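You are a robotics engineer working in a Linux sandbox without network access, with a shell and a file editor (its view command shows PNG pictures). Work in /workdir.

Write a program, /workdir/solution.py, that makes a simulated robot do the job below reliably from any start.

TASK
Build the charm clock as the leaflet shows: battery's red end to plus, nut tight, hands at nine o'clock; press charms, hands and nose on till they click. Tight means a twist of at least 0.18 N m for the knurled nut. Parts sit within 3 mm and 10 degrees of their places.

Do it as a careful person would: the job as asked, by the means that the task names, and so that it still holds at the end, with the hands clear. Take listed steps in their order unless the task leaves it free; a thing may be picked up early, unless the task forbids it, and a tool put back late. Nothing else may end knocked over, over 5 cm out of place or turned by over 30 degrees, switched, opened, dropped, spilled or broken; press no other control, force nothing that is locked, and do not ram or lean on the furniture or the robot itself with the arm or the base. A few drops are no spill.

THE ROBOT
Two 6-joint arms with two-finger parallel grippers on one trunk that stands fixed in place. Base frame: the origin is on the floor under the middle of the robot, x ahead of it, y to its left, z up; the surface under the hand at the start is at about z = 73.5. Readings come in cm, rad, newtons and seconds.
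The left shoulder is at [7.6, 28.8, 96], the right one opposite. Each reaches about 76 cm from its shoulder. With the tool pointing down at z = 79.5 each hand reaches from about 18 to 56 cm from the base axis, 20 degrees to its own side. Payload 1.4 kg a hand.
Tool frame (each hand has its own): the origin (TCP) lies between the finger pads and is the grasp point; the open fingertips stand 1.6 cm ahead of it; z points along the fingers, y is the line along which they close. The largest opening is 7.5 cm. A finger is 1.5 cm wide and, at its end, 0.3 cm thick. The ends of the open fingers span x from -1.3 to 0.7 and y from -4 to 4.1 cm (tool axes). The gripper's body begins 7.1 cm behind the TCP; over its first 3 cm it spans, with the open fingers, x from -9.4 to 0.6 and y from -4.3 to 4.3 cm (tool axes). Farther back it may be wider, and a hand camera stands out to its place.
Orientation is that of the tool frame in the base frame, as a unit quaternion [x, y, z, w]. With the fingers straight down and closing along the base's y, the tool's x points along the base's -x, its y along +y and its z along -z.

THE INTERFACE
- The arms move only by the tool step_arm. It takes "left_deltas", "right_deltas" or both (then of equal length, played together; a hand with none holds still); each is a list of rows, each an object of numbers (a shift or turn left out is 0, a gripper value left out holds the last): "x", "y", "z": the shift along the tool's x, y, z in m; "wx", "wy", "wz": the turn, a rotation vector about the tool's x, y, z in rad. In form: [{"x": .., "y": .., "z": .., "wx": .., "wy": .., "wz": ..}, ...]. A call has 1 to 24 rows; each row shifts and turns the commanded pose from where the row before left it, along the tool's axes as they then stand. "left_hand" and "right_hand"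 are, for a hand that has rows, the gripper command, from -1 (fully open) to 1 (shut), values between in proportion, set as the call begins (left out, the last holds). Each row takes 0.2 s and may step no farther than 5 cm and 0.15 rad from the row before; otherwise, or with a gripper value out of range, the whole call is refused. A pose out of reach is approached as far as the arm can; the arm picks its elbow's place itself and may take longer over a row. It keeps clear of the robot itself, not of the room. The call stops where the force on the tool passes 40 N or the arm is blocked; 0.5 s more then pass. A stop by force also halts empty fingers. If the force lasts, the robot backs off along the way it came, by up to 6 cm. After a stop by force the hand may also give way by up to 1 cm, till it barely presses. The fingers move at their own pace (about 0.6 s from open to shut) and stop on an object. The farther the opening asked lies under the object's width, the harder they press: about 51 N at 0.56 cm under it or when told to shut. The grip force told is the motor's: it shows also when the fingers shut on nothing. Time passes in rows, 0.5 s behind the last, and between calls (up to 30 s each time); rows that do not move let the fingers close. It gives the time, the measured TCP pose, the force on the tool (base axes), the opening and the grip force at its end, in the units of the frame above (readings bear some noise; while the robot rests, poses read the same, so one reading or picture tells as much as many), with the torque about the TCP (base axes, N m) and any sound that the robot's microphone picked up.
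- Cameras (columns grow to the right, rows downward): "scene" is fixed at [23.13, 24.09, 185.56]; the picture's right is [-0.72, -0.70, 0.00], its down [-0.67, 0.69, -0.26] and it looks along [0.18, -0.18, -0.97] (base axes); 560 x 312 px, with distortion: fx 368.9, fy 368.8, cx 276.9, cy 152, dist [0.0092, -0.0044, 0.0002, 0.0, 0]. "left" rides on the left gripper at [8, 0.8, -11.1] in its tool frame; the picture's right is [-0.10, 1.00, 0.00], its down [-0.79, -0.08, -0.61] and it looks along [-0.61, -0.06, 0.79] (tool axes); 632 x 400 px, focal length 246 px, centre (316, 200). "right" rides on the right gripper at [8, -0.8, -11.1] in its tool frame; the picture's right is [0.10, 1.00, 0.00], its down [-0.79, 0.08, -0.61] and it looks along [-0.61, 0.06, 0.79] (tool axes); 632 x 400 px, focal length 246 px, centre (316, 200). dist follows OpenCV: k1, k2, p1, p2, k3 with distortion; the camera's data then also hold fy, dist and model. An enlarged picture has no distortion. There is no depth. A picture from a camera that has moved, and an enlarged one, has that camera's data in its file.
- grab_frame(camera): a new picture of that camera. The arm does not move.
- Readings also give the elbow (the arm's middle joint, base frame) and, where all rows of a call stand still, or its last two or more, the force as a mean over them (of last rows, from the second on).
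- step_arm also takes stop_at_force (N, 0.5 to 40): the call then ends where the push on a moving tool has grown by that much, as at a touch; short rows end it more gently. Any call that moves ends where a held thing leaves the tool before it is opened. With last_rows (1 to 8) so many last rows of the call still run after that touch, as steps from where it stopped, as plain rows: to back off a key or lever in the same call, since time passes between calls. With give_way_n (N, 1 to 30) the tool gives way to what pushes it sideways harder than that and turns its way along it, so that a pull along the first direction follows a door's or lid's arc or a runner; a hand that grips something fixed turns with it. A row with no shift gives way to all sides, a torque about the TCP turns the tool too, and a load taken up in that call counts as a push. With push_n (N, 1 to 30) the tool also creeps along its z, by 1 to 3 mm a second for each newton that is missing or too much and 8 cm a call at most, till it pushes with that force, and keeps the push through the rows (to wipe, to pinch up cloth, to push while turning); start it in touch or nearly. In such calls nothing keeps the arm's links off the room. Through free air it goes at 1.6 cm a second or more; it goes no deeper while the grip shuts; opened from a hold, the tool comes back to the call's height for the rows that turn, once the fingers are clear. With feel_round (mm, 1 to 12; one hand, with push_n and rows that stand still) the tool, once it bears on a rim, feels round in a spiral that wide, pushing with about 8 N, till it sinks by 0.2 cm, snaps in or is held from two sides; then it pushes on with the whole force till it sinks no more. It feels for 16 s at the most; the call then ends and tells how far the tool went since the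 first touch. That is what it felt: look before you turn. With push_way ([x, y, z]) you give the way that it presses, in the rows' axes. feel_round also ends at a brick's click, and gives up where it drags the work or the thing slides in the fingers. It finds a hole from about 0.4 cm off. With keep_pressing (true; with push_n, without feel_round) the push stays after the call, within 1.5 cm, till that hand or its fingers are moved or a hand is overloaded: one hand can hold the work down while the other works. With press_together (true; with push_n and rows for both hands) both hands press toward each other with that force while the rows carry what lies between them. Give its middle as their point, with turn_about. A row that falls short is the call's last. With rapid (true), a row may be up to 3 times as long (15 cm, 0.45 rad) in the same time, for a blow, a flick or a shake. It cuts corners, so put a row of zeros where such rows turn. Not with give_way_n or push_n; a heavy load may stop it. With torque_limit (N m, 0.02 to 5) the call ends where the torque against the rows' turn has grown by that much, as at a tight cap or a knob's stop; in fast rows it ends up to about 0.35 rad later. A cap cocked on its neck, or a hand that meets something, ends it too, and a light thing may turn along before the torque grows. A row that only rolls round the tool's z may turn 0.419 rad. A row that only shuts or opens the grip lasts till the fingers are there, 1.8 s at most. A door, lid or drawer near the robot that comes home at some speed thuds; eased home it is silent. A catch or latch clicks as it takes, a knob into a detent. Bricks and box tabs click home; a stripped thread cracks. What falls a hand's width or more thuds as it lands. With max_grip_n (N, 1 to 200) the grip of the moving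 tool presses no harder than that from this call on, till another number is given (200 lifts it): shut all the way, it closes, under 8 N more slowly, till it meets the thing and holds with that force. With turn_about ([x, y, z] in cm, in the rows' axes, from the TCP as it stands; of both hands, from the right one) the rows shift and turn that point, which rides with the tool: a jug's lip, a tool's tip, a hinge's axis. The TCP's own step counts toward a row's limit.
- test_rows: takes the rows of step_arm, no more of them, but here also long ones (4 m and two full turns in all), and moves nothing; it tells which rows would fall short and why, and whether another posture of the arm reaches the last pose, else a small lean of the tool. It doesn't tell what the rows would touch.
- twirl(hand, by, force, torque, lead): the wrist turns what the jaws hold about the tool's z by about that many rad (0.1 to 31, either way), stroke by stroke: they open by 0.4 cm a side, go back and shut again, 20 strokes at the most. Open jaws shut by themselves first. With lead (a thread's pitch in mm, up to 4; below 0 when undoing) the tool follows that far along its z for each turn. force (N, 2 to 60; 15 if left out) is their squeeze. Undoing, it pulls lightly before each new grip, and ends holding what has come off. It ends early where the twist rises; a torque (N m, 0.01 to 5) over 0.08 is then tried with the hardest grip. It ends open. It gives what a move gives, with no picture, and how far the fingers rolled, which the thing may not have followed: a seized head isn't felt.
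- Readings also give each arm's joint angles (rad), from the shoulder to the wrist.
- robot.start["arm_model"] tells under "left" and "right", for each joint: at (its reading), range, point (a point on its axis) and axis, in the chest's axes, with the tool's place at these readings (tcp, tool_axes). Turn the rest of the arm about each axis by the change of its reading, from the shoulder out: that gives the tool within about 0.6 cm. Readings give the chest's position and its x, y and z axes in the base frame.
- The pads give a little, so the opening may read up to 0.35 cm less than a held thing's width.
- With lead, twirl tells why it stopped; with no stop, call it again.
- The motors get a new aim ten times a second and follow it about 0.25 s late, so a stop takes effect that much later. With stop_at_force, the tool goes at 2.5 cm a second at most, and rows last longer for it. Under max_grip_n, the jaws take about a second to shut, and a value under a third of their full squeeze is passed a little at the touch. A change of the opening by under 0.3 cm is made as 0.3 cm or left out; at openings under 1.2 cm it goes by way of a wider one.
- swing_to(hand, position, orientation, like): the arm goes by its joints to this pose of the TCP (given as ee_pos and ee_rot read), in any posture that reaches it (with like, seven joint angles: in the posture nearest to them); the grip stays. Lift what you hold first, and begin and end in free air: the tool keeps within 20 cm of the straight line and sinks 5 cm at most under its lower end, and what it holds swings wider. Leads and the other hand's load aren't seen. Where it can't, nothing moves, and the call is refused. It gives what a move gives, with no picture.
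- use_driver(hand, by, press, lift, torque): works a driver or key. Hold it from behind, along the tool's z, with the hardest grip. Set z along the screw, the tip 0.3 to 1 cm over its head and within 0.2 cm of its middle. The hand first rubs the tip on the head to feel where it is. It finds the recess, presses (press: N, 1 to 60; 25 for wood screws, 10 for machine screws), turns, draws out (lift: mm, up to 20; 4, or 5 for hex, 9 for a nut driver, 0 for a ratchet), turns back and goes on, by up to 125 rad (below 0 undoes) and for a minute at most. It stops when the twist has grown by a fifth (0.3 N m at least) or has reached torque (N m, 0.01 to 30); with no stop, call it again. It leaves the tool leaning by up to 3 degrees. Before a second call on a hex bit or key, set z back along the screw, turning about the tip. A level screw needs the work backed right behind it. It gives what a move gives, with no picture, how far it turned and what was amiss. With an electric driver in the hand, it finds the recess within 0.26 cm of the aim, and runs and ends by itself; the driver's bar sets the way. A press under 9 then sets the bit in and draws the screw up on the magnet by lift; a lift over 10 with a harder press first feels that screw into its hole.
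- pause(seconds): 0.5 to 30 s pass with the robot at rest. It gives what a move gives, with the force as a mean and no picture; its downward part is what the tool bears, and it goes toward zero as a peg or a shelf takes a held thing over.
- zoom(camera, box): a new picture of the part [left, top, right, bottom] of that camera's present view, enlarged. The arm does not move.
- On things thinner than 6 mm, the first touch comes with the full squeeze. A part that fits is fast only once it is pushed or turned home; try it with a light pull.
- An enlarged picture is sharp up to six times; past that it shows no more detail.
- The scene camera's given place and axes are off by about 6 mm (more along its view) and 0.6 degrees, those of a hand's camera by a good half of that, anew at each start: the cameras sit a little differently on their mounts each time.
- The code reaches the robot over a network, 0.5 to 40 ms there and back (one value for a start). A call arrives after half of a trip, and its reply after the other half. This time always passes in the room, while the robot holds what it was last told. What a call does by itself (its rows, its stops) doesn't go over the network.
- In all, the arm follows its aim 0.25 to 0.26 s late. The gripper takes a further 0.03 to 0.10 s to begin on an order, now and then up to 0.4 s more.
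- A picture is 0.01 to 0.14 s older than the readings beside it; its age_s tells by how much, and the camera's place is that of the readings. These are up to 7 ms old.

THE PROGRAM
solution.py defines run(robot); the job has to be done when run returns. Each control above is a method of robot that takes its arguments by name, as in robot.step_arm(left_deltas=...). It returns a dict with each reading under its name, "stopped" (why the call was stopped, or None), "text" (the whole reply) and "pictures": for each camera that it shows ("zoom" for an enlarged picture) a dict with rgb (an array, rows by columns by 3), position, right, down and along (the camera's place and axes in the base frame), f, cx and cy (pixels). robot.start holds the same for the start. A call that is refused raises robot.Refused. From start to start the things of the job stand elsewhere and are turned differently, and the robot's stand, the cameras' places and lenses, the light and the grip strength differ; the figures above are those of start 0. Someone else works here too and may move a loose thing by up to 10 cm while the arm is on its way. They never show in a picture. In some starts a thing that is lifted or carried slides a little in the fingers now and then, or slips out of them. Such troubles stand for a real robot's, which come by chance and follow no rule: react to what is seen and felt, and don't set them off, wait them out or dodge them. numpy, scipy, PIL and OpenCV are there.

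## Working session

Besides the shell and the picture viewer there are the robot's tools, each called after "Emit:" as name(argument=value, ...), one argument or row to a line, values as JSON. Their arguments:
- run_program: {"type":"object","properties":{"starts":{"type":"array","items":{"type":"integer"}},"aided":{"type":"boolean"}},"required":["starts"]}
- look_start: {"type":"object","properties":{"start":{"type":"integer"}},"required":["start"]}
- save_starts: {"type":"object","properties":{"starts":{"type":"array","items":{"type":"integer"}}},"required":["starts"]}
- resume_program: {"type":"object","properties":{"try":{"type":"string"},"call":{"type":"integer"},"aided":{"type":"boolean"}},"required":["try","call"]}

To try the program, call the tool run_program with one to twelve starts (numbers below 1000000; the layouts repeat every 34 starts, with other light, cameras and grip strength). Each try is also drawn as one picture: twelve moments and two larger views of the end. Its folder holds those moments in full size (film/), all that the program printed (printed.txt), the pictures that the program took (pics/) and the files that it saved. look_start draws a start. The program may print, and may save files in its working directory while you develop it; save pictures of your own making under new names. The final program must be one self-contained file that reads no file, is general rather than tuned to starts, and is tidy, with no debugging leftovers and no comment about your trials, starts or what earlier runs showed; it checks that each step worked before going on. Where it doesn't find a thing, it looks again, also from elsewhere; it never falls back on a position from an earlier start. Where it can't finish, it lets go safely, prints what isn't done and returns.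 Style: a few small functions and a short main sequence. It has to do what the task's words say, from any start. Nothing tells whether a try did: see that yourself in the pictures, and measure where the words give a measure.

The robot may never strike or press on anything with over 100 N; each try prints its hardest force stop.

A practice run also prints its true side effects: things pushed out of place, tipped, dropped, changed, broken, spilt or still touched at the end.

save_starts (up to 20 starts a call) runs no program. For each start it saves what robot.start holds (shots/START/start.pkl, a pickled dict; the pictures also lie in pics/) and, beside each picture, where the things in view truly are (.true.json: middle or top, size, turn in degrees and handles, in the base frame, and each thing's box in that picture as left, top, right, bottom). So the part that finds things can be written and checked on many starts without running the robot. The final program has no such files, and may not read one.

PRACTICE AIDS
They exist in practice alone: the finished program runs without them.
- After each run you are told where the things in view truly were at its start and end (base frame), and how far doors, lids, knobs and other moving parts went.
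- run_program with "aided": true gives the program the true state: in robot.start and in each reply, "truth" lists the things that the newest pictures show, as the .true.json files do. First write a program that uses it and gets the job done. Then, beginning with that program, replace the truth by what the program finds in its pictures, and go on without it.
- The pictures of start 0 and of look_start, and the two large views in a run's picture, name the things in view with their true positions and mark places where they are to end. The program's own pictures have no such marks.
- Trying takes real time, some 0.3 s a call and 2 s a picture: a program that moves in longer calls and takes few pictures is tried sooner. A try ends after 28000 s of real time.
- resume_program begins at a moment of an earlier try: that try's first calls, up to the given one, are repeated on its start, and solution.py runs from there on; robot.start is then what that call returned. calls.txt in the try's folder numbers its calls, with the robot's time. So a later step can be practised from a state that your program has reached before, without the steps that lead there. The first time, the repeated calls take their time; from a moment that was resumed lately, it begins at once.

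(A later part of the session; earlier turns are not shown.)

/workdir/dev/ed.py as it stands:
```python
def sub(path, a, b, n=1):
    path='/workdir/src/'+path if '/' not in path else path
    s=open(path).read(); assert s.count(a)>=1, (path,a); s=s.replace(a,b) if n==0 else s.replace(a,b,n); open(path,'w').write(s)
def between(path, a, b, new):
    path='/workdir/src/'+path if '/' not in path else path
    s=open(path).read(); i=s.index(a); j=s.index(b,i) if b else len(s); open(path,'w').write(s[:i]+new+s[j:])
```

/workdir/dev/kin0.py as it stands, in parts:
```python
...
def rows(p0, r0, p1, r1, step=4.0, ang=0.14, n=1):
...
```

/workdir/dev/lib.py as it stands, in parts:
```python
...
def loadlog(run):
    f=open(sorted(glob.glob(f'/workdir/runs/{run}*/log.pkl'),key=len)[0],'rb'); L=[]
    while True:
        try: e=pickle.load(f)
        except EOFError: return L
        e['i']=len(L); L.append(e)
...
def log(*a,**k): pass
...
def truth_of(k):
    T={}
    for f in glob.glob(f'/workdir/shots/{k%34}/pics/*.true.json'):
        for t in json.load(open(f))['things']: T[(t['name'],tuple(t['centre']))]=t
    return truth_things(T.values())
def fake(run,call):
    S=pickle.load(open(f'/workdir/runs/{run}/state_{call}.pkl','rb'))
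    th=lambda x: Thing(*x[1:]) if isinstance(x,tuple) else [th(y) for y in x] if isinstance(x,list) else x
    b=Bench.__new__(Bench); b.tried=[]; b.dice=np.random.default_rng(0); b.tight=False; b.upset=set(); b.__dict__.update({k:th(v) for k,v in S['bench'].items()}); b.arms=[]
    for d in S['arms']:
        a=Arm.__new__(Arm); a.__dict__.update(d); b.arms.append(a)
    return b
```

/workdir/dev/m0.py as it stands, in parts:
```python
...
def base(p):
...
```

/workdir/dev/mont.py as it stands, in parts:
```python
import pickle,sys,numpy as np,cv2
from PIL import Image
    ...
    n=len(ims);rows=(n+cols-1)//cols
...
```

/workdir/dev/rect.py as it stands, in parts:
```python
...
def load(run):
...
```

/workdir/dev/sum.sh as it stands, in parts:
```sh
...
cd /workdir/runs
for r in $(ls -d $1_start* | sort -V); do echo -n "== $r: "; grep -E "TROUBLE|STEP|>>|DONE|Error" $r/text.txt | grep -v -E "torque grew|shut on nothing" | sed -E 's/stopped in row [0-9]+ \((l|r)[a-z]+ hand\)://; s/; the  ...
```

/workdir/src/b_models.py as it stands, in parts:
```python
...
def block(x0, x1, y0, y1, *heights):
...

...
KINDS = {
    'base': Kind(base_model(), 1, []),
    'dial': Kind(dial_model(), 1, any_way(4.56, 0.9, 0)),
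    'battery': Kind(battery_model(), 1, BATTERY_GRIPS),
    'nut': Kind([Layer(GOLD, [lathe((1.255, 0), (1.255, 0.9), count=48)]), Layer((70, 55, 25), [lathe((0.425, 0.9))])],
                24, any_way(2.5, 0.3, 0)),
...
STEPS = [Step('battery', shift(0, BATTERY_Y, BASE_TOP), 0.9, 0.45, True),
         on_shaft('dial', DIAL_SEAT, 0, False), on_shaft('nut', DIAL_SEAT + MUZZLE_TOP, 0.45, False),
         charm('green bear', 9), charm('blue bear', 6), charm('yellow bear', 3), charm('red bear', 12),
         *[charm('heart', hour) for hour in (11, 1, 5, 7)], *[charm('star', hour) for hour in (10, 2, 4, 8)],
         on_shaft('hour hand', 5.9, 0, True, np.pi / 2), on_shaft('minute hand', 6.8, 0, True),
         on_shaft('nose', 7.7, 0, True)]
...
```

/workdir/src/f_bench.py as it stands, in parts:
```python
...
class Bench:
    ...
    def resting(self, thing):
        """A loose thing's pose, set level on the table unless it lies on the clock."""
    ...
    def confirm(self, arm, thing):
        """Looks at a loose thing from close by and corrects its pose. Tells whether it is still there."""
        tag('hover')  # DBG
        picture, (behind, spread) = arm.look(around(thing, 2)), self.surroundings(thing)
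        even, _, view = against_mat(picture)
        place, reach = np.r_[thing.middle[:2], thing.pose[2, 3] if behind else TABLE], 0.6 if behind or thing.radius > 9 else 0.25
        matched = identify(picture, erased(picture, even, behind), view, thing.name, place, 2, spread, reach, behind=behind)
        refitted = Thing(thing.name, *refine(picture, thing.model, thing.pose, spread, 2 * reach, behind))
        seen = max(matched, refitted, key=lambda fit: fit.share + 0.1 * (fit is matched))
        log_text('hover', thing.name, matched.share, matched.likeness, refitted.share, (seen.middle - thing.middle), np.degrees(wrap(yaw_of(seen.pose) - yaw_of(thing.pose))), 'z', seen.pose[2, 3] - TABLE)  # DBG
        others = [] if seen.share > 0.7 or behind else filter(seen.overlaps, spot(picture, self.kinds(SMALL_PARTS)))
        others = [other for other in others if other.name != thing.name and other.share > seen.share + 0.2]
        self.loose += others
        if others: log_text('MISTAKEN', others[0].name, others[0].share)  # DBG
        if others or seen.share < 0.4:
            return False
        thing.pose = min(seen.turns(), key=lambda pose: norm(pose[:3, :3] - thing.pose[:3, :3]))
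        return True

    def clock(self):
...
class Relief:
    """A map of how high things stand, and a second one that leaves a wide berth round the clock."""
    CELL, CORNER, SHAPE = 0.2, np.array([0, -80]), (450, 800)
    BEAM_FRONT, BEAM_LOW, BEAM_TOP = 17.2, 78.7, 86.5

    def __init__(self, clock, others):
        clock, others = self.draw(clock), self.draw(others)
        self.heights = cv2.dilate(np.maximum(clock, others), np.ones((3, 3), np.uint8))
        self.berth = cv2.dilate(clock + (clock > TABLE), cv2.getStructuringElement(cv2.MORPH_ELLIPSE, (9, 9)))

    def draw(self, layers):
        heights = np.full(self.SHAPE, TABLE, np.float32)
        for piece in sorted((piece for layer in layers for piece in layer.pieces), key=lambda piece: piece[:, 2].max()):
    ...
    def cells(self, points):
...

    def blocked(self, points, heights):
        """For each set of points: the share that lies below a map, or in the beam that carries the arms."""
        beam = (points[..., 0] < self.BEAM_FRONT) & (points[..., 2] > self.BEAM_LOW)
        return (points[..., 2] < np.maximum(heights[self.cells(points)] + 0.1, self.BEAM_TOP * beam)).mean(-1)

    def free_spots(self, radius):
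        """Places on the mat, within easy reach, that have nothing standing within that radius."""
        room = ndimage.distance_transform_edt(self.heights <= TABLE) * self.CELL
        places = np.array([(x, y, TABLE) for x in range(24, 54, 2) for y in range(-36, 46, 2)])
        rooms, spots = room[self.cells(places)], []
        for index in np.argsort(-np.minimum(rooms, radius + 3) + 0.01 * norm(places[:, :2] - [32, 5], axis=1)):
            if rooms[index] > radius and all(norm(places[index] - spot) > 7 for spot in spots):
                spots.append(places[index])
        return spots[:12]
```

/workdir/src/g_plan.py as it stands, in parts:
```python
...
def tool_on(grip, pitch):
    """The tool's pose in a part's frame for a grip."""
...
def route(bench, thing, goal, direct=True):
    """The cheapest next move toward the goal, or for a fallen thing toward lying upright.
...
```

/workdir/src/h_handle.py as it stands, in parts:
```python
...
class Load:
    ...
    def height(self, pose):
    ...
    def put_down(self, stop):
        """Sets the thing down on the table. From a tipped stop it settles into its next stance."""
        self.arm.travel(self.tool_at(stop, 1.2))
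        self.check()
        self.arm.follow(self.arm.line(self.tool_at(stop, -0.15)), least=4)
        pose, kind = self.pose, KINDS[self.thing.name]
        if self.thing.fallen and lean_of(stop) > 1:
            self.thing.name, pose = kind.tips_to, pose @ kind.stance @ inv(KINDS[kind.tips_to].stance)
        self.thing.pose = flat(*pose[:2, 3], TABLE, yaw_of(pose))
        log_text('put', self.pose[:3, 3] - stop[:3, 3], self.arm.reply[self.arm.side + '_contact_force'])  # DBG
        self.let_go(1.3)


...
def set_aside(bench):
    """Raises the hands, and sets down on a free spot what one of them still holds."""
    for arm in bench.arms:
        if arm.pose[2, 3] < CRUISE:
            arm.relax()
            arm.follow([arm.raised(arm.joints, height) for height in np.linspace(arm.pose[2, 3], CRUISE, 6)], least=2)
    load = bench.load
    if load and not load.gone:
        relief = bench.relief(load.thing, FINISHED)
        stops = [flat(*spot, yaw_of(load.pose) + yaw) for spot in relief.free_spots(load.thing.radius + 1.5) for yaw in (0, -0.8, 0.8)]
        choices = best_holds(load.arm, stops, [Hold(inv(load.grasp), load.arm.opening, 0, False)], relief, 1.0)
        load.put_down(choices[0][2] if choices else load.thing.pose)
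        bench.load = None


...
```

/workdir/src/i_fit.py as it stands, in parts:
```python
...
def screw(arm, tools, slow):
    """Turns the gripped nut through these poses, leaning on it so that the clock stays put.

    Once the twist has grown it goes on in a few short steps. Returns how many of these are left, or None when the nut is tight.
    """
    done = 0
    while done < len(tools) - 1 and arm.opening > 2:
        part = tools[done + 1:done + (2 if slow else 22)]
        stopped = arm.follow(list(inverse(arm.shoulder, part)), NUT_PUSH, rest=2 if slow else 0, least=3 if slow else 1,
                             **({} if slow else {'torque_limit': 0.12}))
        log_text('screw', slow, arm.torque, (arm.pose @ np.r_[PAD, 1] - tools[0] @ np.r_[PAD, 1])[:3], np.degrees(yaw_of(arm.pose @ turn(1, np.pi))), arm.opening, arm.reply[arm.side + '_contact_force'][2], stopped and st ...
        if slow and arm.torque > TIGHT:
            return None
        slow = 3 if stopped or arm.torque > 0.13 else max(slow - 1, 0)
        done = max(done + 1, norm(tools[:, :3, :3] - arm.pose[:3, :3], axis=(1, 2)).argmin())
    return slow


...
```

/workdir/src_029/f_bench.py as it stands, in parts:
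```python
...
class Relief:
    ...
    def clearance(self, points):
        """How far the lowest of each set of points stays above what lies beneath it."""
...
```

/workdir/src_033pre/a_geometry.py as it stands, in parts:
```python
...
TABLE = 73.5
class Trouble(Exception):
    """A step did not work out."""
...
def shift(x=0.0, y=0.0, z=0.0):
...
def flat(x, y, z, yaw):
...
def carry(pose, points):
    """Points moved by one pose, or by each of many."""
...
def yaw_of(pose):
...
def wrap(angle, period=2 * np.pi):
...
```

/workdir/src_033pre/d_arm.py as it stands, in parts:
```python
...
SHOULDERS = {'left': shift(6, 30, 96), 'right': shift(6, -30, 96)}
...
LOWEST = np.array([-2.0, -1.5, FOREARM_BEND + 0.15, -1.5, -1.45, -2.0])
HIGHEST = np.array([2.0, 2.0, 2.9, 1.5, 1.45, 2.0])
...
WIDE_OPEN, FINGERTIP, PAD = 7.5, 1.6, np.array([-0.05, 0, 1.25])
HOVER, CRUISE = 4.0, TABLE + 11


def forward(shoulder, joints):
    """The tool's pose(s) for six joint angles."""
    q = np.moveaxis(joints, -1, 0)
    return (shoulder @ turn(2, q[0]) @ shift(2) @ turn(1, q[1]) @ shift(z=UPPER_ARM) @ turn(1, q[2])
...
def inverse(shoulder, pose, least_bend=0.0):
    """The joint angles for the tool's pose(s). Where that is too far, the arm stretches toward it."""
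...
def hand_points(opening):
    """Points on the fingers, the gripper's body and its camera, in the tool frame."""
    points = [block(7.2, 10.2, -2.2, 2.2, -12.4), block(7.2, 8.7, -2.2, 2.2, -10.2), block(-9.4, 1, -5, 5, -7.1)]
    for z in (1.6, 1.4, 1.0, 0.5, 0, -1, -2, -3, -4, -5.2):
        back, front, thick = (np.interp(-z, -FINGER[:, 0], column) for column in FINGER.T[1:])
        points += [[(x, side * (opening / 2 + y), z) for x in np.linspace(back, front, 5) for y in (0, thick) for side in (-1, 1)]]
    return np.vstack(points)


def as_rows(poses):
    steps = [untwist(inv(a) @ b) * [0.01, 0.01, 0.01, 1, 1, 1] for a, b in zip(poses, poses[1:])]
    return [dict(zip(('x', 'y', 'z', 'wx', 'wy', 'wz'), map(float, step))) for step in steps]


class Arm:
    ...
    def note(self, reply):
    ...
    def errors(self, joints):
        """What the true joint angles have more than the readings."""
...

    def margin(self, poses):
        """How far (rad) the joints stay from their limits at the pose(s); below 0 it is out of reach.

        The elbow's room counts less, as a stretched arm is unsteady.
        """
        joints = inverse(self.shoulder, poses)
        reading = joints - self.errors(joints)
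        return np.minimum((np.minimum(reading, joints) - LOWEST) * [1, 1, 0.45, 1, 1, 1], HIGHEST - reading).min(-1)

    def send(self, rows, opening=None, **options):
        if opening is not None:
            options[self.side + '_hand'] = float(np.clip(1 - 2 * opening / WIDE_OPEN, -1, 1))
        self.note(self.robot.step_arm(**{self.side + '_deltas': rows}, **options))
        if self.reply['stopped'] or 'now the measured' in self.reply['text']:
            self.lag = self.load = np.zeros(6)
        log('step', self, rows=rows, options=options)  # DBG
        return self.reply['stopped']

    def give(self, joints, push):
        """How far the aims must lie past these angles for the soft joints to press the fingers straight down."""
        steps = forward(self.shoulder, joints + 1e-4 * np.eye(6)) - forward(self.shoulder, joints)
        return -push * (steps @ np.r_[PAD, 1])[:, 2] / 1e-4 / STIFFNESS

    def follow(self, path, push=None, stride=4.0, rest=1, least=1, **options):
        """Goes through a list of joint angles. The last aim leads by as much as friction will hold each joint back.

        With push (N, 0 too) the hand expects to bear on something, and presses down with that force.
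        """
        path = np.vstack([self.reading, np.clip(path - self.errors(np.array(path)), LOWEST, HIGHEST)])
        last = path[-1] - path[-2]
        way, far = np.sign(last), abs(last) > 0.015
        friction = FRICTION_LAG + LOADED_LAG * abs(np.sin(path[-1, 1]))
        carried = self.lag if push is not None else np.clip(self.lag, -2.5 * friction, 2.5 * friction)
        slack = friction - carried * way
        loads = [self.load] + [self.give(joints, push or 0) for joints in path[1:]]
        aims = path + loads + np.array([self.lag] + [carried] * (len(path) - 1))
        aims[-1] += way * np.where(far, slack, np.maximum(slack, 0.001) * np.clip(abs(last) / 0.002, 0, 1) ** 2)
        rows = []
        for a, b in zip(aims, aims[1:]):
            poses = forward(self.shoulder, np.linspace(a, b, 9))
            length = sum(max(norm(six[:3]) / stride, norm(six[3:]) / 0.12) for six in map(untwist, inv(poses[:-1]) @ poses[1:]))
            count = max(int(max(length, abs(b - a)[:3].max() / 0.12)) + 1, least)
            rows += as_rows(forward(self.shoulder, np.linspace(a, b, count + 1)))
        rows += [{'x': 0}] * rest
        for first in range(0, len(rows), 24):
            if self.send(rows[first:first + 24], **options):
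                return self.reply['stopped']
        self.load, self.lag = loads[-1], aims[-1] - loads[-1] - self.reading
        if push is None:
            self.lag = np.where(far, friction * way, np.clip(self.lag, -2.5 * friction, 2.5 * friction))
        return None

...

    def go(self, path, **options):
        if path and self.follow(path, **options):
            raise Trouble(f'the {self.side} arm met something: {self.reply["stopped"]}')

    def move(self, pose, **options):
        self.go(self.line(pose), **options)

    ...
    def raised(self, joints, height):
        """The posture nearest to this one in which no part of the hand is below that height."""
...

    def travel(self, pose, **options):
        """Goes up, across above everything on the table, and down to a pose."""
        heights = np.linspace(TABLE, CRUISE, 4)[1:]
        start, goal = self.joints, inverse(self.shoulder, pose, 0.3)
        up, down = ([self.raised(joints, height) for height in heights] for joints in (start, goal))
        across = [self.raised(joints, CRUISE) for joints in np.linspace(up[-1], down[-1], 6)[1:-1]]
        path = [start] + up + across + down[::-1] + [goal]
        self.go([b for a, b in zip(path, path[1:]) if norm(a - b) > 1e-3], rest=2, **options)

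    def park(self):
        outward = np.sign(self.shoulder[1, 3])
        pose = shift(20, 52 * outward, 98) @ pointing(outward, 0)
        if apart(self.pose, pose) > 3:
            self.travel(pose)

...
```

```bash
cd /workdir; cat dev/o6.py dev/o7.py; cat dev/x16.py | head -50; cat dev/o1.py
```

```text
from lib import *
O=pickle.load(open('/workdir/runs/035_start3/probe.pkl','rb'))
B=[];FREE=[]
for s,p,t in O:
    m=re.search(r"\(row (\d+): the arm would meet the robot's body; short by ([\d.]+)",t)
    if not m: FREE+=[(s,x) for x in p]; continue
    k=int(m[1])-4
    if k<1: continue
    FREE+=[(s,x) for x in p[:k]]; B.append((s,shift(x=min(float(m[2]),1.4))@p[k]))
def feats(s,T):
    q=inverse(SHOULDERS[s],T); S=SHOULDERS[s]; a=S@turn(2,q[0])@shift(2)@turn(1,q[1])@shift(z=UPPER_ARM); b=a@turn(1,q[2])@shift(-6,0,24.5); c=b@turn(1,q[3])@shift(z=WRIST)
    H=carry(T,hand_points(4.5)); 
    return dict(cam=H[:8],body=H[8:12],fing=H[12:],j5=c[None,:3,3],j4=b[None,:3,3],el=a[None,:3,3])
if __name__=='__main__':
    print(len(B),len(FREE))
    im=np.full((900,1500,3),255,np.uint8)
    cols=dict(cam=(255,0,0),body=(0,160,0),fing=(0,0,255),j5=(200,0,200),j4=(0,170,200))
    R=dict(cam=0,body=0,fing=0,j5=3.5,j4=4)
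    for s,T in B:
        F=feats(s,T); k=min(cols,key=lambda k:F[k][:,0].min()-R[k]); P=F[k][F[k][:,0].argmin()]-[R[k],0,0]
        cv2.circle(im,(int(500+P[1]*9),int(880-(P[2]-70)*20)),3,cols[k],-1); cv2.putText(im,f'{P[0]:.0f}',(int(504+P[1]*9),int(884-(P[2]-70)*20)),0,0.33,cols[k])
        cv2.circle(im,(int(1000+P[0]*20),int(880-(P[2]-70)*20)),3,cols[k],-1)
    for z in range(70,115,5): cv2.putText(im,str(z),(0,880-(z-70)*20),0,0.4,(0,0,0))
    for y in range(-50,51,10): cv2.putText(im,str(y),(500+y*9,895),0,0.4,(0,0,0))
    for x in range(0,25,2): cv2.putText(im,str(x),(1000+x*20,895),0,0.4,(0,0,0))
    cv2.imwrite('/tmp/a.png',im[...,::-1])
from o6 import *
def clear(s,T,Xb=16.0,Zt=86.5,Xc=16,Yc=20,R=4):
    F=feats(s,T); H=np.vstack([F['cam'],F['body'],F['fing'],carry(T,block(2,5,-2,2,-10,-12))])
    beam=np.maximum(H[:,0]-Xb,H[:,2]-Zt).min()
    W=np.vstack([F['j4'],F['j5']])
    trunk=np.maximum(W[:,0]-R-Xc,abs(W[:,1])-R-Yc).min()
    return beam,trunk
C=np.array([clear(*b) for b in B]); m=C.min(1)
print(np.percentile(m,[1,5,25,50,75,90,95,99]))
for (s,T),c in sorted(zip(B,C),key=lambda x:-x[1].min())[:28]:
    F=feats(s,T); sg=1 if s=='left' else -1
    print(c.round(1),'tcp',(T[:3,3]*[1,sg,1]).round(0),'cam',(F['cam'][F['cam'][:,0].argmin()]*[1,sg,1]).round(0),'body',(F['body'][F['body'][:,0].argmin()]*[1,sg,1]).round(0),'j4',(F['j4'][0]*[1,sg,1]).round(0),'q',np.degrees(inverse(SHOULDERS[s],T)).round(0)*[sg,1,1,1,sg,sg])
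CF=np.array([clear(*b) for b in FREE[::3]]); print('free',np.percentile(CF[:,0],[0,0.5,1,2,5]),np.percentile(CF[:,1],[0,0.5,1,2,5]))


def resume(bench):
    pass


def main(bench, extra):
    rng = np.random.default_rng(int(abs(bench.arms[0].pose[0, 3]) * 1000)); out = []
    for arm in bench.arms:
        bench.use(arm)
        sg = np.sign(arm.shoulder[1, 3])
        arm.travel(shift(38, 20 * sg, 95) @ pointing(0, 0), opening=4.5)
        n = 0
        while n < 250:
            R = pointing(rng.uniform(-2.6, 2.6), rng.uniform(-0.6, 0.95)); y = sg * rng.uniform(-25, 45); z = rng.choice([75, 75, 79, 79, rng.uniform(79, 98)])
            xs = np.arange(38, 16, -1.1)
            poses = np.array([shift(x, y, z) @ R for x in xs])
            ok = arm.margin(poses) > 0.03
            if ok.sum() < 8: continue
            poses = poses[ok.argmax():][:np.r_[ok[ok.argmax():], False].argmin()]
            if len(poses) < 6 or carry(poses[-1], np.vstack([hand_points(4), [[-4.4, 0, -24]]]))[:, 0].min() > 20: continue
            lead = forward(arm.shoulder, np.linspace(arm.joints, inverse(arm.shoulder, poses[0]), 5))
            rows = as_rows(np.vstack([lead, poses[1:]]))
            try: r = arm.robot.test_rows(**{arm.side + '_deltas': rows})
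            except arm.robot.Refused as ex: r = {'text': 'refused ' + str(ex)}
            out.append((arm.side, poses, r['text'])); n += 1
        pickle.dump(out, open('probe.pkl', 'wb'))
    print('DONE')
from lib import *
for n,k in KINDS.items():
    if k.tips_to: P=points_of(k.model); print(n,'->',k.tips_to,k.symmetry,P.min(0),P.max(0),np.array(k.grips[0]))
b=fake('032_start16',821)
t=[t for t in b.loose if t.name=='star' and t.pose[1,3]<-20][0]; print(t.pose[:2,3])
t.name='star, face down'
for i in range(5):
    t0=time.time(); m=next_move(b,[t],b.base.pose@STEPS[12].place); print(time.time()-t0, np.degrees(lean_of(m.stop)), 'end pitch',np.degrees(np.arcsin(-(m.stop@m.hold.tool)[2,0])))
    if m.final: break
    pose,kind=m.stop,KINDS[t.name]
    if lean_of(m.stop)>1: t.name,pose=kind.tips_to,pose@kind.stance@inv(KINDS[kind.tips_to].stance); print('lean after',np.degrees(lean_of(pose)),pose[2,3])
    t.pose=flat(*pose[:2,3],TABLE,yaw_of(pose))
```

```bash
cd /workdir/runs; grep -h "out of reach" 03[1-4]_start*/text.txt | cut -c1-420 | head -14; grep -c "out of reach" 03[1-4]_start*/text.txt | tr '\n' ' '
```

```text
[204] TROUBLE the nut is out of reach
[223] TROUBLE the nut is out of reach
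[124] TROUBLE the battery is out of reach
[148] TROUBLE the battery is out of reach
[1573] TROUBLE the nose is out of reach
[188]    >> left hand out of reach, approached as far as the arm can: row 16 (row 16: the arm would meet the robot's body; short by 0.3 cm and 0.0 rad)
[207]    >> left hand out of reach, approached as far as the arm can: row 10 (row 10: the arm would meet the robot's body; short by 0.9 cm and 0.017 rad)
[209]    >> left hand out of reach, approached as far as the arm can: row 9 (row 9: the arm would meet the robot's body; short by 0.3 cm and 0.0 rad)
[680]    >> right hand out of reach, approached as far as the arm can: row 14 (row 14: the arm would meet the robot's body; short by 0.3 cm and 0.07 rad)
[681]    >> right hand out of reach, approached as far as the arm can: row 1 (row 1: the arm would meet the robot's body; short by 0.4 cm and 0.105 rad)
[683]    >> right hand out of reach, approached as far as the arm can: row 2 (row 2: the arm would meet the robot's body; short by 0.3 cm and 0.035 rad)
[684]    >> right hand out of reach, approached as far as the arm can: row 2 (row 2: the arm would meet the robot's body; short by 0.3 cm and 0.035 rad)
[687]    >> right hand out of reach, approached as far as the arm can: row 1 (row 1: the arm would meet the robot's body; short by 0.3 cm and 0.017 rad)
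[715]    >> left hand out of reach, approached as far as the arm can: row 1 (row 1: the arm would meet the robot's body; short by 0.3 cm and 0.0 rad)
031_start0/text.txt:0 031_start1/text.txt:0 031_start10/text.txt:0 031_start11/text.txt:2 031_start12/text.txt:0 031_start13/text.txt:0 031_start5/text.txt:0 031_start9/text.txt:3 032_start14/text.txt:0 032_start15/text.txt:0 032_start16/text.txt:3 032_start17/text.txt:5 032_start18/text.txt:0 032_start19/text.txt:0 032_start2/text.txt:2 032_start3/text.txt:0 032_start4/text.txt:0 032_start6/text.txt:3 032_start7/text.txt:0 032_start8/text.txt:0 033_start16/text.txt:0 034_start15/text.txt:0 034_start16/text.txt:194 034_start3/text.txt:307 034_start7/text.txt:2 
```

```bash
cd /workdir/runs; grep -h "hand out of reach" 03[1-4]_start*/text.txt | sed -E 's/^\[[0-9]+\] +>> //; s/row [0-9]+/row N/g; s/[0-9.]+ (cm|rad)/X \1/g; s/(left|right) hand/hand/' | cut -c1-260 | sort | uniq -c | sort -rn | head; grep -h ">>" 032_start*/text.txt | sed -E 's/^\[[0-9]+\] +>> //; s/row [0-9]+/row N/g; s/[0-9.]+/X/g; s/(left|right) hand/hand/' | cut -c1-200 | sort | uniq -c | sort -rn | head -20; grep -n -B3 -A6 "hand out of reach" 032_start17/text.txt | cut -c1-220 | head -70
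```

```text
    516 hand out of reach, approached as far as the arm can: row N (row N: the arm would meet the robot's body; short by X cm and X rad)
     53 stopped in row N (hand): the torque grew by the amount asked; the commanded pose is now the measured one
     13 hand out of reach, approached as far as the arm can: row N (row N: the arm would meet the robot's body; short by X cm and X rad)
      4 stopped in row N (hand): the force on the tool passed its limit at X N (the readings are from after the stop); the commanded pose is now the measured one
      4 stopped in row N (hand): the arm was blocked; the commanded pose is now the measured one
      3 stopped in row N (hand): the held thing left the tool; the commanded pose is now the measured one
      2 stopped in row N (hand): the arm was blocked (hand on something outside); the commanded pose is now the measured one
364-[671] route yellow bear [ 31.83 -39.86] 0.42 right final pitch 18.0 width 3.17
365-[674] hover yellow bear 0.0 0.0 0.0 [0.   0.08 0.03] 35.16 z 0.0
366-[679] route yellow bear [ 23.07 -42.69] 1.59 right [ 26. -16.] pitch -6.0 width 3.17
367:[680]    >> right hand out of reach, approached as far as the arm can: row 14 (row 14: the arm would meet the robot's body; short by 0.3 cm and 0.07 rad)
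368:[681]    >> right hand out of reach, approached as far as the arm can: row 1 (row 1: the arm would meet the robot's body; short by 0.4 cm and 0.105 rad)
369-[682] hover yellow bear 0.94 0.49 0.93 [ 0.18 -0.02  0.16] 0.85 z 0.24
370:[683]    >> right hand out of reach, approached as far as the arm can: row 2 (row 2: the arm would meet the robot's body; short by 0.3 cm and 0.035 rad)
371:[684]    >> right hand out of reach, approached as far as the arm can: row 2 (row 2: the arm would meet the robot's body; short by 0.3 cm and 0.035 rad)
372:[687]    >> right hand out of reach, approached as far as the arm can: row 1 (row 1: the arm would meet the robot's body; short by 0.3 cm and 0.017 rad)
373-[688]    round 0.95 by reading [-0.01  5.12 10.73] seen [-0.04  5.09 10.72]
374-[689] route yellow bear [ 23.28 -42.69] 1.59 right [ 26. -16.] pitch -6.0 width 3.17
375-[691] hover yellow bear 0.94 0.46 0.94 [-0.06 -0.08 -0.1 ] -0.08 z 0.15
376-[694]    round 0.82 by reading [-0.21  0.1  -0.09] seen [-0.21  0.11 -0.02]
377-[697] gripped 3.13 3.17 [ 0.18 -0.14  0.11] 53.5
378-[698] held yellow bear [0.82] [-0.   -0.19 -0.1  -0.34  0.26 -1.5 ] 3.13
```

```bash
cd /workdir; cp -r src src_035; cat > /tmp/e.py <<'EOF'
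import sys; sys.path.insert(0,'/workdir/dev')
from ed import *
sub('d_arm.py', "HOVER, CRUISE = 4.0, TABLE + 11\n", """HOVER, CRUISE = 4.0, TABLE + 11
BEAM_FRONT, BEAM_TOP, POST_RADIUS = 16.1, 86.8, 6.3
# The camera, the gripper's body and the fingertips, in the tool frame.
CAMERA = np.vstack([block(7.2, 10.2, -2.2, 2.2, -12.4), block(7.2, 8.7, -2.2, 2.2, -10.2), block(2, 5, -2, 2, -10)])
BODY, TIPS = block(-9.4, 1, -5, 5, -7.1), block(-0.6, 0.6, -2.6, 2.6, FINGERTIP)
""")
sub('d_arm.py', "    points = [block(7.2, 10.2, -2.2, 2.2, -12.4), block(7.2, 8.7, -2.2, 2.2, -10.2), block(-9.4, 1, -5, 5, -7.1)]\n", "    points = [CAMERA, BODY]\n")
sub('d_arm.py', "def as_rows(poses):", '''def clearance(poses):
    """How far the hand stays from the beam that carries the arms, and from their posts."""
    x, y, z = np.moveaxis(carry(poses, np.vstack([CAMERA, BODY, TIPS, (BODY + TIPS) / 2])), -1, 0)
    return np.minimum(np.maximum(x - BEAM_FRONT, z - BEAM_TOP), np.hypot(x - 6, abs(y) - 30) - POST_RADIUS).min(-1)


def as_rows(poses):''')
between('d_arm.py', "    def margin(self, poses):", "    def give(", '''    def margin(self, poses):
        """How far (rad) the joints stay from their limits at the pose(s); below 0 it is out of reach.

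        The elbow's room counts less, as a stretched arm is unsteady. A centimetre to the robot's body counts as 0.1 rad.
        """
        joints = inverse(self.shoulder, poses)
        reading = joints - self.errors(joints)
        room = np.minimum((np.minimum(reading, joints) - LOWEST) * [1, 1, 0.45, 1, 1, 1], HIGHEST - reading).min(-1)
        return np.minimum(room, 0.1 * np.minimum(clearance(poses), clearance(forward(SHOULDERS[self.side], reading))))

    def send(self, rows, opening=None, **options):
        """Plays rows. Tells whether they were cut short."""
        if opening is not None:
            options[self.side + '_hand'] = float(np.clip(1 - 2 * opening / WIDE_OPEN, -1, 1))
        self.note(self.robot.step_arm(**{self.side + '_deltas': rows}, **options))
        halted = bool(self.reply['stopped']) or 'out of reach' in self.reply['text']
        if halted or 'now the measured' in self.reply['text']:
            self.lag = self.load = np.zeros(6)
        log('step', self, rows=rows, options=options)  # DBG
        return halted

''')
sub('d_arm.py', """        With push (N, 0 too) the hand expects to bear on something, and presses down with that force.
""", """        With push (N, 0 too) the hand expects to bear on something, and presses down with that force.
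        Tells whether the way was cut short.
""")
sub('d_arm.py', "                return self.reply['stopped']\n        self.load", "                return True\n        self.load")
sub('d_arm.py', "2.5 * friction))\n        return None", "2.5 * friction))\n        return False")
between('d_arm.py', "    def go(self", "    def move(", '''    def go(self, path, **options):
        if path and self.follow(path, **options) and (self.reply['stopped'] or abs(self.joints - path[-1]).max() > 0.06):
            raise Trouble(f'the {self.side} arm met something')

''')
between('d_arm.py', "    def travel(self", "    def park(", '''    def travel(self, pose, **options):
        """Goes up, across above everything on the table and if need be above the beam, and down to a pose."""
        start, goal = self.joints, inverse(self.shoulder, pose, 0.3)
        for cruise in (CRUISE, BEAM_TOP + 2):
            up, down = ([self.raised(joints, height) for height in np.linspace(TABLE, cruise, 4)[1:]] for joints in (start, goal))
            across = [self.raised(joints, cruise) for joints in np.linspace(up[-1], down[-1], 6)[1:-1]]
            if clearance(forward(self.shoulder, np.linspace(up[-1:] + across, across + down[-1:], 5))).min() > 2:
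                break
        path = [start] + up + across + down[::-1] + [goal]
        self.go([b for a, b in zip(path, path[1:]) if norm(a - b) > 1e-3], rest=2, **options)

''')
sub('f_bench.py', "    BEAM_FRONT, BEAM_LOW, BEAM_TOP = 17.2, 78.7, 86.5\n", "")
between('f_bench.py', "    def blocked(self", "    def free_spots", '''    def blocked(self, points, heights):
        """For each set of points: the share that lies below a map."""
        return (points[..., 2] < heights[self.cells(points)] + 0.1).mean(-1)

''')
sub('h_handle.py', "        pose, kind = self.pose, KINDS[self.thing.name]\n", """        if self.height(stop) > 1.5:
            raise Trouble(f'the {self.thing.part} cannot be set down')
        pose, kind = self.pose, KINDS[self.thing.name]
""")
sub('h_handle.py', """            arm.follow([arm.raised(arm.joints, height) for height in np.linspace(arm.pose[2, 3], CRUISE, 6)], least=2)
""", """            if arm.follow([arm.raised(arm.joints, height) for height in np.linspace(arm.pose[2, 3], CRUISE, 6)], least=2):
                arm.move(shift(x=3) @ arm.pose)
""")
sub('i_fit.py', "stopped and stopped[:60])", "stopped)")
EOF
python /tmp/e.py; ls dev/*.py | tr '\n' ' '; cat dev/n8.py | head -40; ls runs/032_start16 | head -30
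```

```text
dev/bm0.py dev/bm1.py dev/bm2.py dev/bm3.py dev/bm4.py dev/bm5.py dev/bm6.py dev/bm7.py dev/bm8.py dev/bm9.py dev/cmd2.py dev/cmdp.py dev/core0.py dev/dbg.py dev/e1.py dev/e2.py dev/e3.py dev/e4.py dev/e5.py dev/ed.py dev/f1.py dev/hem.py dev/k1.py dev/k2.py dev/kin0.py dev/kin1.py dev/lib.py dev/m0.py dev/mont.py dev/n1.py dev/n2.py dev/n3.py dev/n4.py dev/n5.py dev/n6.py dev/n7.py dev/n8.py dev/n9.py dev/ns.py dev/nz.py dev/o1.py dev/o2.py dev/o3.py dev/o4.py dev/o5.py dev/o6.py dev/o7.py dev/o8.py dev/obs.py dev/p3.py dev/p4.py dev/parse.py dev/pfit.py dev/pfit2.py dev/q1.py dev/q10.py dev/q2.py dev/q2b.py dev/q3.py dev/q4.py dev/q5.py dev/q6.py dev/q7.py dev/q8.py dev/q9.py dev/r1.py dev/rect.py dev/show.py dev/show2.py dev/st.py dev/t.py dev/t2.py dev/t3.py dev/t4.py dev/t5.py dev/t6.py dev/t7.py dev/t8.py dev/u1.py dev/u2.py dev/u3.py dev/u4.py dev/v1.py dev/x1.py dev/x10.py dev/x11.py dev/x12.py dev/x13.py dev/x14.py dev/x15.py dev/x16.py dev/x2.py dev/x3.py dev/x4.py dev/x5.py dev/x6.py dev/x7.py dev/x8.py dev/x9.py dev/y1.py from lib import *
import collections
nums=lambda s:[float(x) for x in re.findall(r'-?\d+\.?\d*',s)]
R=[]
for run in sorted(glob.glob('/workdir/runs/'+sys.argv[1]+'_start*')):
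    T=open(run+'/text.txt').read().split('\n'); L=loadlog(run.split('/')[-1]); byc={e['call']:e for e in L}
    for i,l in enumerate(T):
        if 'MISS ' not in l: continue
        name=re.search(r'MISS (.*) (left|right)',l).group(1); c=int(l[1:l.index(']')]); v=nums(l[l.index('miss'):]); m=np.array(v[:3]); e=byc[c]
        ray=(e['pose']@e['lens'])[:3,3]-(e['pose']@np.r_[PAD,1])[:3]; d=ray[:2]/norm(ray[:2])
        nxt=[x for x in T[i+1:i+8] if 'press' not in x and '>>' not in x][:2]
        ok=any('truth' in x for x in nxt); pressed='press' in T[i+1]
        R.append(dict(run=run.split('/')[-1],call=c,name=name,along=m[:2]@d,across=m[1]*d[0]-m[0]*d[1],z=m[2],ok=ok,pressed=pressed,slope=norm(ray[:2])/ray[2],tips=v[3]))
pickle.dump(R,open('/tmp/miss.pkl','wb'))
for k in ['battery','dial','nut','bear','heart','star','hour','minute','nose']:
    for ok in (True,False):
        S=[r for r in R if k in r['name'] and r['ok']==ok and not (r['run'].endswith('16') and r['call']>821)]
        if S: A=np.array([[r['along'],r['across'],r['z'],r['tips']] for r in S]); print(k,ok,len(S),'mean',np.median(A,0),'sd',A.std(0), 'pressed',sum(r['pressed'] for r in S))
calls.txt
film
film.png
log.pkl
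pics
printed.txt
solution.py
state_117.pkl
state_155.pkl
state_402.pkl
state_447.pkl
state_496.pkl
state_562.pkl
state_590.pkl
state_621.pkl
state_659.pkl
state_702.pkl
state_729.pkl
state_821.pkl
state_86.pkl
text.txt
```

```bash
cd /workdir/dev; cat hem.py | head -30; python - <<'EOF'
import json,glob
for f in glob.glob('/workdir/shots/3/pics/*.true.json')[:1]:
    for t in json.load(open(f))['things']: print(t['name'],t['centre'],t['yaw'])
EOF
```

```text
from lib import *
BASE={0:(45.7,0),1:(50.7,10),3:(45.7,10),4:(45.7,5),5:(50.7,5),6:(45.7,5),7:(45.7,15),8:(45.7,0),9:(50.7,5),10:(45.7,10),12:(45.7,10)}
import os
for run in sys.argv[1:]:
    call=min(int(f.split('_')[-1][:-4]) for f in glob.glob(f'/workdir/runs/{run}/state_*.pkl'))
    b=fake(run,call); t0=time.time(); out=[]
    for t in b.loose:
        if t.name in('dial','battery'): continue
        if hemmed_in(b,t):
            st=[s for s in STEPS if s.name==t.name][0]; m=route(b,t,b.base.pose@st.place,False)
            out.append(f'{t.name}{t.pose[:2,3].round(0)} {m.cost:.1f}')
    print(run,b.base.pose[:2,3],out,round(time.time()-t0))
bear face dial [39.2, 40.4, 74.3] 64.0
clock battery [62.7, 23.1, 74.2] -101.0
knurled nut [60.8, 6.5, 73.9] 164.0
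red bear charm [42.0, -23.2, 74.0] 114.0
pink heart charm [33.2, 2.9, 74.0] -98.0
gold star charm [38.5, -4.2, 74.0] -87.0
yellow bear charm [22.4, -22.2, 74.0] 41.0
gold star charm [32.8, -29.1, 74.0] -158.0
pink heart charm [47.7, -24.1, 74.0] -92.0
blue bear charm [28.7, -2.2, 74.0] -97.0
pink heart charm [40.1, -12.1, 74.0] -78.0
gold star charm [45.3, -8.9, 74.0] -114.0
green bear charm [58.8, -5.4, 74.0] -74.0
gold star charm [46.9, -31.5, 74.0] 112.0
pink heart charm [53.7, -3.3, 74.0] -121.0
hour hand [67.1, -9.2, 73.9] -98.0
```

```bash
cd /workdir/dev; cat > r2.py <<'EOF'
from lib import *
import os
for run in sys.argv[1:]:
    calls=[int(f.split('_')[-1][:-4]) for f in glob.glob(f'/workdir/runs/{run}/state_*.pkl')]
    if not calls: continue
    b=fake(run,min(calls)); t0=time.time(); out=[]
    for t in b.loose:
        if t.pose[0,3]>28: continue
        st=[s for s in STEPS if s.name==t.name][0]; m=route(b,t,b.base.pose@st.place)
        out.append(f'{t.name}{t.pose[:2,3].round(0)} {m.cost:.1f}{"" if m.final else "*"}')
    print(run,out,round(time.time()-t0),flush=True)
EOF
cd /workdir/runs; A=$(ls -d 031_* ); B=$(ls -d 032_*); cd ../dev; (python r2.py $A > /tmp/r2a.txt 2>&1 &) ; python r2.py $B; cat /tmp/r2a.txt
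```

```text
032_start14 [] 0
032_start15 ['blue bear[26.  8.] 0.4', 'yellow bear[28. -4.] 1.0*'] 2
032_start16 [] 0
032_start17 [] 0
032_start18 ['yellow bear[ 24. -18.] 1.2*', 'star[ 27. -29.] 1.2*'] 2
032_start19 ['yellow bear[ 25. -21.] 1.4*'] 1
032_start2 [] 0
032_start3 ['nut[ 22. -22.] 1.4*'] 2
032_start4 ['nose[ 28. -20.] 0.6'] 1
032_start6 ['blue bear[22. -2.] 1.8*', 'yellow bear[ 24. -26.] 1.4*'] 2
032_start7 ['yellow bear[ 26. -23.] 0.9', 'blue bear[27.  4.] 0.3'] 1
032_start8 [] 0
031_start0 ['blue bear[ 27. -15.] 0.0', 'nose[28. -9.] 0.0'] 2
031_start1 [] 0
031_start10 [] 0
031_start11 ['star[ 17. -15.] inf*'] 1
031_start12 ['blue bear[26. -0.] 0.2'] 1
031_start13 [] 0
031_start5 [] 0
031_start9 [] 0
```

```bash
cd /workdir/dev; python - <<'EOF'
from lib import *
for k in range(20):
    T=truth_of(k); print(k,len(T),[(t.name,t.pose[:2,3].round(1),round(np.degrees(yaw_of(t.pose)))) for t in T if t.pose[0,3]<25])
EOF
grep -n -E "route star|TROUBLE|out of reach|STEP" ../runs/031_start11/text.txt | cut -c1-150 | head -50
```

```text
0 16 []
1 16 []
2 16 []
3 16 [('yellow bear', array([ 22.5, -22.3]), 41)]
4 16 []
5 16 []
6 16 [('yellow bear', array([ 24.2, -25.7]), 122), ('blue bear', array([21.7, -2.2]), -152)]
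7 16 []
8 16 []
9 16 []
10 16 []
11 16 [('star', array([ 18.3, -15.5]), -124)]
12 16 []
13 16 []
14 16 []
15 16 []
16 16 []
17 16 []
18 16 [('yellow bear', array([ 24.4, -18.5]), 27)]
19 16 []
45:[93] route star [ 17.34 -14.9 ] 13.24 right [24. -6.] pitch -42.0 width 2.85
49:[99] STEP 0 battery
83:[174] STEP 1 dial
107:[204] STEP 2 nut
108:[204] TROUBLE the nut is out of reach
113:[223] TROUBLE the nut is out of reach
239:[499] STEP 3 green bear
259:[526] STEP 4 blue bear
282:[564] STEP 5 yellow bear
283:[593] TROUBLE no yellow bear is to be seen
285:[623] TROUBLE no yellow bear is to be seen
287:[653] TROUBLE no yellow bear is to be seen
289:[683] TROUBLE no yellow bear is to be seen
291:[713] TROUBLE no yellow bear is to be seen
293:[743] TROUBLE no yellow bear is to be seen
```

```bash
cd /workdir/dev; sed -n 44,49p ../runs/031_start11/text.txt | cut -c1-200; cat > r3.py <<'EOF'
from lib import *
run='031_start11'
calls=[int(f.split('_')[-1][:-4]) for f in glob.glob(f'/workdir/runs/{run}/state_*.pkl')]
b=fake(run,min(calls))
t=[t for t in b.loose if t.pose[0,3]<20][0]
print(t.pose[:3,3],np.degrees(yaw_of(t.pose)),t.share)
for pose in (b.resting(t),flat(18.3,-15.5,TABLE,np.radians(-124))):
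  for arm in b.arms:
    out=[]
    for pitch in np.radians(range(-54,20,6)):
        for g in KINDS['star'].grips:
            T=pose@tool_on(g,pitch)
            TT=np.array([T,shift(z=HOVER)@T])
            j=inverse(arm.shoulder,TT); r=j-arm.errors(j)
            room=np.minimum((np.minimum(r,j)-LOWEST)*[1,1,.45,1,1,1],HIGHEST-r).min(0)
            c=min(clearance(TT).min(),clearance(forward(SHOULDERS[arm.side],r)).min())
            out.append((min(room.min(),0.1*c),round(np.degrees(pitch)),round(np.degrees(wrap(g.heading+yaw_of(pose)))),room.argmin(),round(room.min(),2),round(c,1)))
    print(arm.side); [print('  ',o) for o in sorted(out,reverse=True)[:7]]
EOF
python r3.py
```

```text
[92]    round 0.82 by reading [0.56 0.29 0.71] seen [0.57 0.21 0.72]
[93] route star [ 17.34 -14.9 ] 13.24 right [24. -6.] pitch -42.0 width 2.85
[95] hover star 0.99 0.23 0.99 [ 0.22 -0.43 -0.25] -0.07 z -0.26
[98]    round 0.81 by reading [-0.27  0.02  1.47] seen [-0.3  -0.01  1.51]
[99] SNAP near
[99] STEP 0 battery
[ 17.34 -14.9   73.49] 19.32409784116877 0.9612294435501099
left
   (np.float64(-0.001020147224819823), -18, 1, np.int64(2), np.float64(0.2), np.float64(-0.0))
   (np.float64(-0.002001853910528695), -24, 1, np.int64(3), np.float64(0.12), np.float64(-0.0))
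   (np.float64(-0.023284381798013953), -12, 1, np.int64(2), np.float64(0.25), np.float64(-0.2))
   (np.float64(-0.04024650692801712), -30, 1, np.int64(3), np.float64(-0.04), np.float64(-0.0))
   (np.float64(-0.05037266887075731), -54, 37, np.int64(5), np.float64(0.42), np.float64(-0.5))
   (np.float64(-0.052743948611406744), -48, 37, np.int64(5), np.float64(0.4), np.float64(-0.5))
   (np.float64(-0.05450967298909966), -42, 37, np.int64(5), np.float64(0.37), np.float64(-0.5))
right
   (np.float64(0.0050908527336464005), -54, 1, np.int64(3), np.float64(0.05), np.float64(0.1))
   (np.float64(0.0021097268668388127), -48, 1, np.int64(3), np.float64(0.17), np.float64(0.0))
   (np.float64(-0.00011010680599135015), -42, 1, np.int64(3), np.float64(0.29), np.float64(-0.0))
   (np.float64(-0.001020147224819823), -18, 1, np.int64(2), np.float64(0.64), np.float64(-0.0))
   (np.float64(-0.0015443273225940858), -36, 1, np.int64(3), np.float64(0.38), np.float64(-0.0))
   (np.float64(-0.002001853910528695), -24, 1, np.int64(3), np.float64(0.57), np.float64(-0.0))
   (np.float64(-0.002177221062860113), -30, 1, np.int64(3), np.float64(0.48), np.float64(-0.0))
left
   (np.float64(0.043756746406442205), -54, 38, np.int64(5), np.float64(0.41), np.float64(0.4))
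   (np.float64(0.04140695972293891), -48, 38, np.int64(5), np.float64(0.39), np.float64(0.4))
   (np.float64(0.03965723970538271), -42, 38, np.int64(5), np.float64(0.37), np.float64(0.4))
   (np.float64(0.038526756652438016), -36, 38, np.int64(5), np.float64(0.35), np.float64(0.4))
   (np.float64(0.03816612448468959), -24, 38, np.int64(5), np.float64(0.3), np.float64(0.4))
   (np.float64(0.03802789637300208), -30, 38, np.int64(5), np.float64(0.32), np.float64(0.4))
   (np.float64(0.03448950091150458), -18, 2, np.int64(2), np.float64(0.14), np.float64(0.3))
right
   (np.float64(0.09549293419923295), -48, 2, np.int64(3), np.float64(0.14), np.float64(1.0))
   (np.float64(0.09327386024955153), -42, 2, np.int64(3), np.float64(0.26), np.float64(0.9))
   (np.float64(0.09184013058527683), -36, 2, np.int64(3), np.float64(0.36), np.float64(0.9))
   (np.float64(0.09138276058274038), -24, 2, np.int64(3), np.float64(0.55), np.float64(0.9))
   (np.float64(0.09120745344863829), -30, 2, np.int64(3), np.float64(0.45), np.float64(0.9))
   (np.float64(0.057596637635731085), -54, -34, np.int64(3), np.float64(0.28), np.float64(0.6))
   (np.float64(0.05512451217399388), -48, -34, np.int64(3), np.float64(0.4), np.float64(0.6))
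```

```bash
cd /workdir/dev; sed -n 22,49p ../runs/031_start11/text.txt | cut -c1-200; python - <<'EOF'
from lib import *
L=loadlog('031_start11')
for e in L:
    if 74<=e['call']<=99 and e['kind']=='step':
        r=e['reply']; s=e['side']; print(e['call'],s,r[s+'_ee_pos'],e['pose'][:3,3],r[s+'_contact_force'],r['stopped'],[l[:230] for l in r['text'].split('\n') if 'reach' in l or 'allow' in l])
EOF
```

```text
[50] large base [0.86]
[50] seen 0.86 0.9
[50] cal 1 0.13 [45.35 -0.2 ] [ 0.16 -0.25 -0.22 -3.32 -0.9   0.06] [-0.02  0.01 -0.71  0.04  0.08 -0.03 -0.22 -0.4   0.71 -1.4   0.07 -0.02  0.05]
[53] large base [0.86]
[53] seen 0.86 0.85
[53] cal 2 0.23 [45.35 -0.2 ] [ 0.13 -0.16 -0.19 -3.51 -1.06  0.02] [ 0.14  0.   -0.75  0.05  0.24 -0.02 -0.14 -0.41  0.71 -1.47 -0.25 -0.02  0.14]
[57] seen 0.95 0.94
[57] cal 3 0.41 [45.35 -0.2 ] [-0.04 -0.18 -0.13 -3.88 -1.1   0.1 ] [-0.04  0.04 -0.81  0.06  0.37 -0.26  0.   -0.38  0.73 -1.49 -0.1   0.61  0.05]
[60] seen 0.92 0.99
[60] cal 4 0.48 [45.35 -0.2 ] [-0.1   0.09 -0.63 -3.78 -1.17  0.15] [ 0.27 -0.12 -0.86  0.03  0.46 -0.29  0.28 -0.38  0.73 -1.51 -0.13  0.69  0.05]
[64] seen 0.81 0.99
[64] cal 5 0.46 [45.35 -0.2 ] [-0.18  0.07 -0.8  -3.59 -1.11  0.22] [ 0.31 -0.25 -0.87  0.05  0.35 -0.35  0.29 -0.37  0.72 -1.51 -0.06  0.76  0.12]
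[68] seen 0.93 0.97
[68] cal 6 0.48 [45.35 -0.2 ] [-0.53  0.1  -0.73 -3.56 -1.14  0.59] [ 0.47 -0.02 -0.92  0.15  0.27 -0.11  0.12 -0.39  0.71 -1.51 -0.2   0.83  0.21]
[72] seen 0.91 0.94
[72] cal 7 0.48 [45.35 -0.2 ] [-0.85  0.36 -0.92 -3.6  -1.17  0.98] [ 0.12 -0.11 -1.    0.2   0.35  0.13  0.13 -0.4   0.71 -1.51 -0.29  0.87  0.29]
[75] seen 0.9 0.99
[75] cal 8 0.48 [45.35 -0.2 ] [-0.82  0.34 -0.99 -3.52 -1.16  0.94] [-0.04 -0.15 -1.    0.2   0.28  0.09  0.17 -0.4   0.71 -1.5  -0.33  0.91  0.3 ]
[87] SNAP setup
[87] LOOSE ['battery', 'blue bear', 'dial', 'green bear', 'heart', 'heart', 'heart', 'heart', 'hour hand', 'minute hand', 'nose', 'nut', 'red bear', 'star', 'star', 'star', 'star']
[87] route nut [62.41 -2.07] 2.02 right [34. 14.] pitch 42.0 width 2.5
[89] hover nut 0.84 0.55 0.85 [-0.14  0.08 -0.21] -4.95 z -0.19
[92]    round 0.82 by reading [0.56 0.29 0.71] seen [0.57 0.21 0.72]
[93] route star [ 17.34 -14.9 ] 13.24 right [24. -6.] pitch -42.0 width 2.85
[95] hover star 0.99 0.23 0.99 [ 0.22 -0.43 -0.25] -0.07 z -0.26
[98]    round 0.81 by reading [-0.27  0.02  1.47] seen [-0.3  -0.01  1.51]
[99] SNAP near
[99] STEP 0 battery
74 right [40.06, -3.24, 88.3] [39.31 -2.42 88.62] [1.8, 0.4, -0.5] None ["right joints allow a turn about the tool's z of: [1.745, -2.443]"]
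76 right [45.64, -21.78, 96.91] [ 44.59 -21.77  96.84] [-1.9, -0.2, -0.3] None ["right joints allow a turn about the tool's z of: [1.92, -2.269]"]
80 right [33.4, -21.24, 97.24] [ 32.44 -21.14  96.8 ] [1.4, -0.3, 0.7] None ["right joints allow a turn about the tool's z of: [1.92, -2.443]"]
84 right [53.17, -21.62, 95.26] [ 52.05 -21.69  95.56] [-0.1, 0.0, 0.4] None ["right joints allow a turn about the tool's z of: [1.92, -2.269]"]
88 right [62.34, -3.84, 77.54] [61.52 -4.01 78.36] [-1.1, -0.4, 0.7] None ["right joints allow a turn about the tool's z of: [2.269, -1.92]"]
90 right [62.51, -2.03, 75.71] [61.67 -2.14 76.57] [-2.2, -1.2, 0.7] None ["right joints allow a turn about the tool's z of: [2.094, -1.92]"]
91 right [63.04, -2.31, 74.93] [62.05 -2.14 75.82] [0.1, 0.0, 0.1] None ["right joints allow a turn about the tool's z of: [2.094, -1.92]"]
93 right [63.13, -2.46, 78.73] [62.1  -2.29 79.62] [0.0, -0.4, -0.2] None ["right joints allow a turn about the tool's z of: [2.094, -1.92]"]
94 right [19.41, -16.04, 80.97] [ 18.12 -15.63  79.51] [0.4, 0.6, 0.6] None ["right joints allow a turn about the tool's z of: [0.0, -1.571]"]
96 right [19.62, -16.48, 78.13] [ 18.3  -16.12  76.59] [-0.4, -0.3, 3.8] None ["right joints allow a turn about the tool's z of: [1.222, -2.793]"]
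97 right [19.69, -16.36, 78.39] [ 18.36 -16.04  76.82] [-2.5, -4.1, 14.8] None ["right joints allow a turn about the tool's z of: [1.222, -2.793]"]
99 right [19.92, -16.14, 80.45] [ 18.7  -15.82  78.99] [0.3, -1.4, -0.4] None ["right joints allow a turn about the tool's z of: [1.396, -2.793]"]
```

```bash
cd /workdir; python - <<'EOF'
import sys; sys.path.insert(0,'/workdir/dev')
from ed import *
sub('d_arm.py',"np.minimum(clearance(poses), clearance(forward(","np.minimum(clearance(poses) + 1, clearance(forward(")
EOF
cd dev; python r2.py 031_start11 032_start6 032_start18; grep -n "def viewpoints" -A12 ../src/e_cal* | head -3
```

```text
031_start11 ['star[ 17. -15.] 2.6*'] 1
032_start6 ['blue bear[22. -2.] 1.7*', 'yellow bear[ 24. -26.] 1.4*'] 2
032_start18 ['yellow bear[ 24. -18.] 1.0', 'star[ 27. -29.] 1.1*'] 2
3:def viewpoints(arm, place, count):
4-    """Well spread poses from which the hand camera sees a place clear of the fingers."""
5-    outward = np.arctan2(*(place - arm.shoulder[:3, 3])[1::-1])
```

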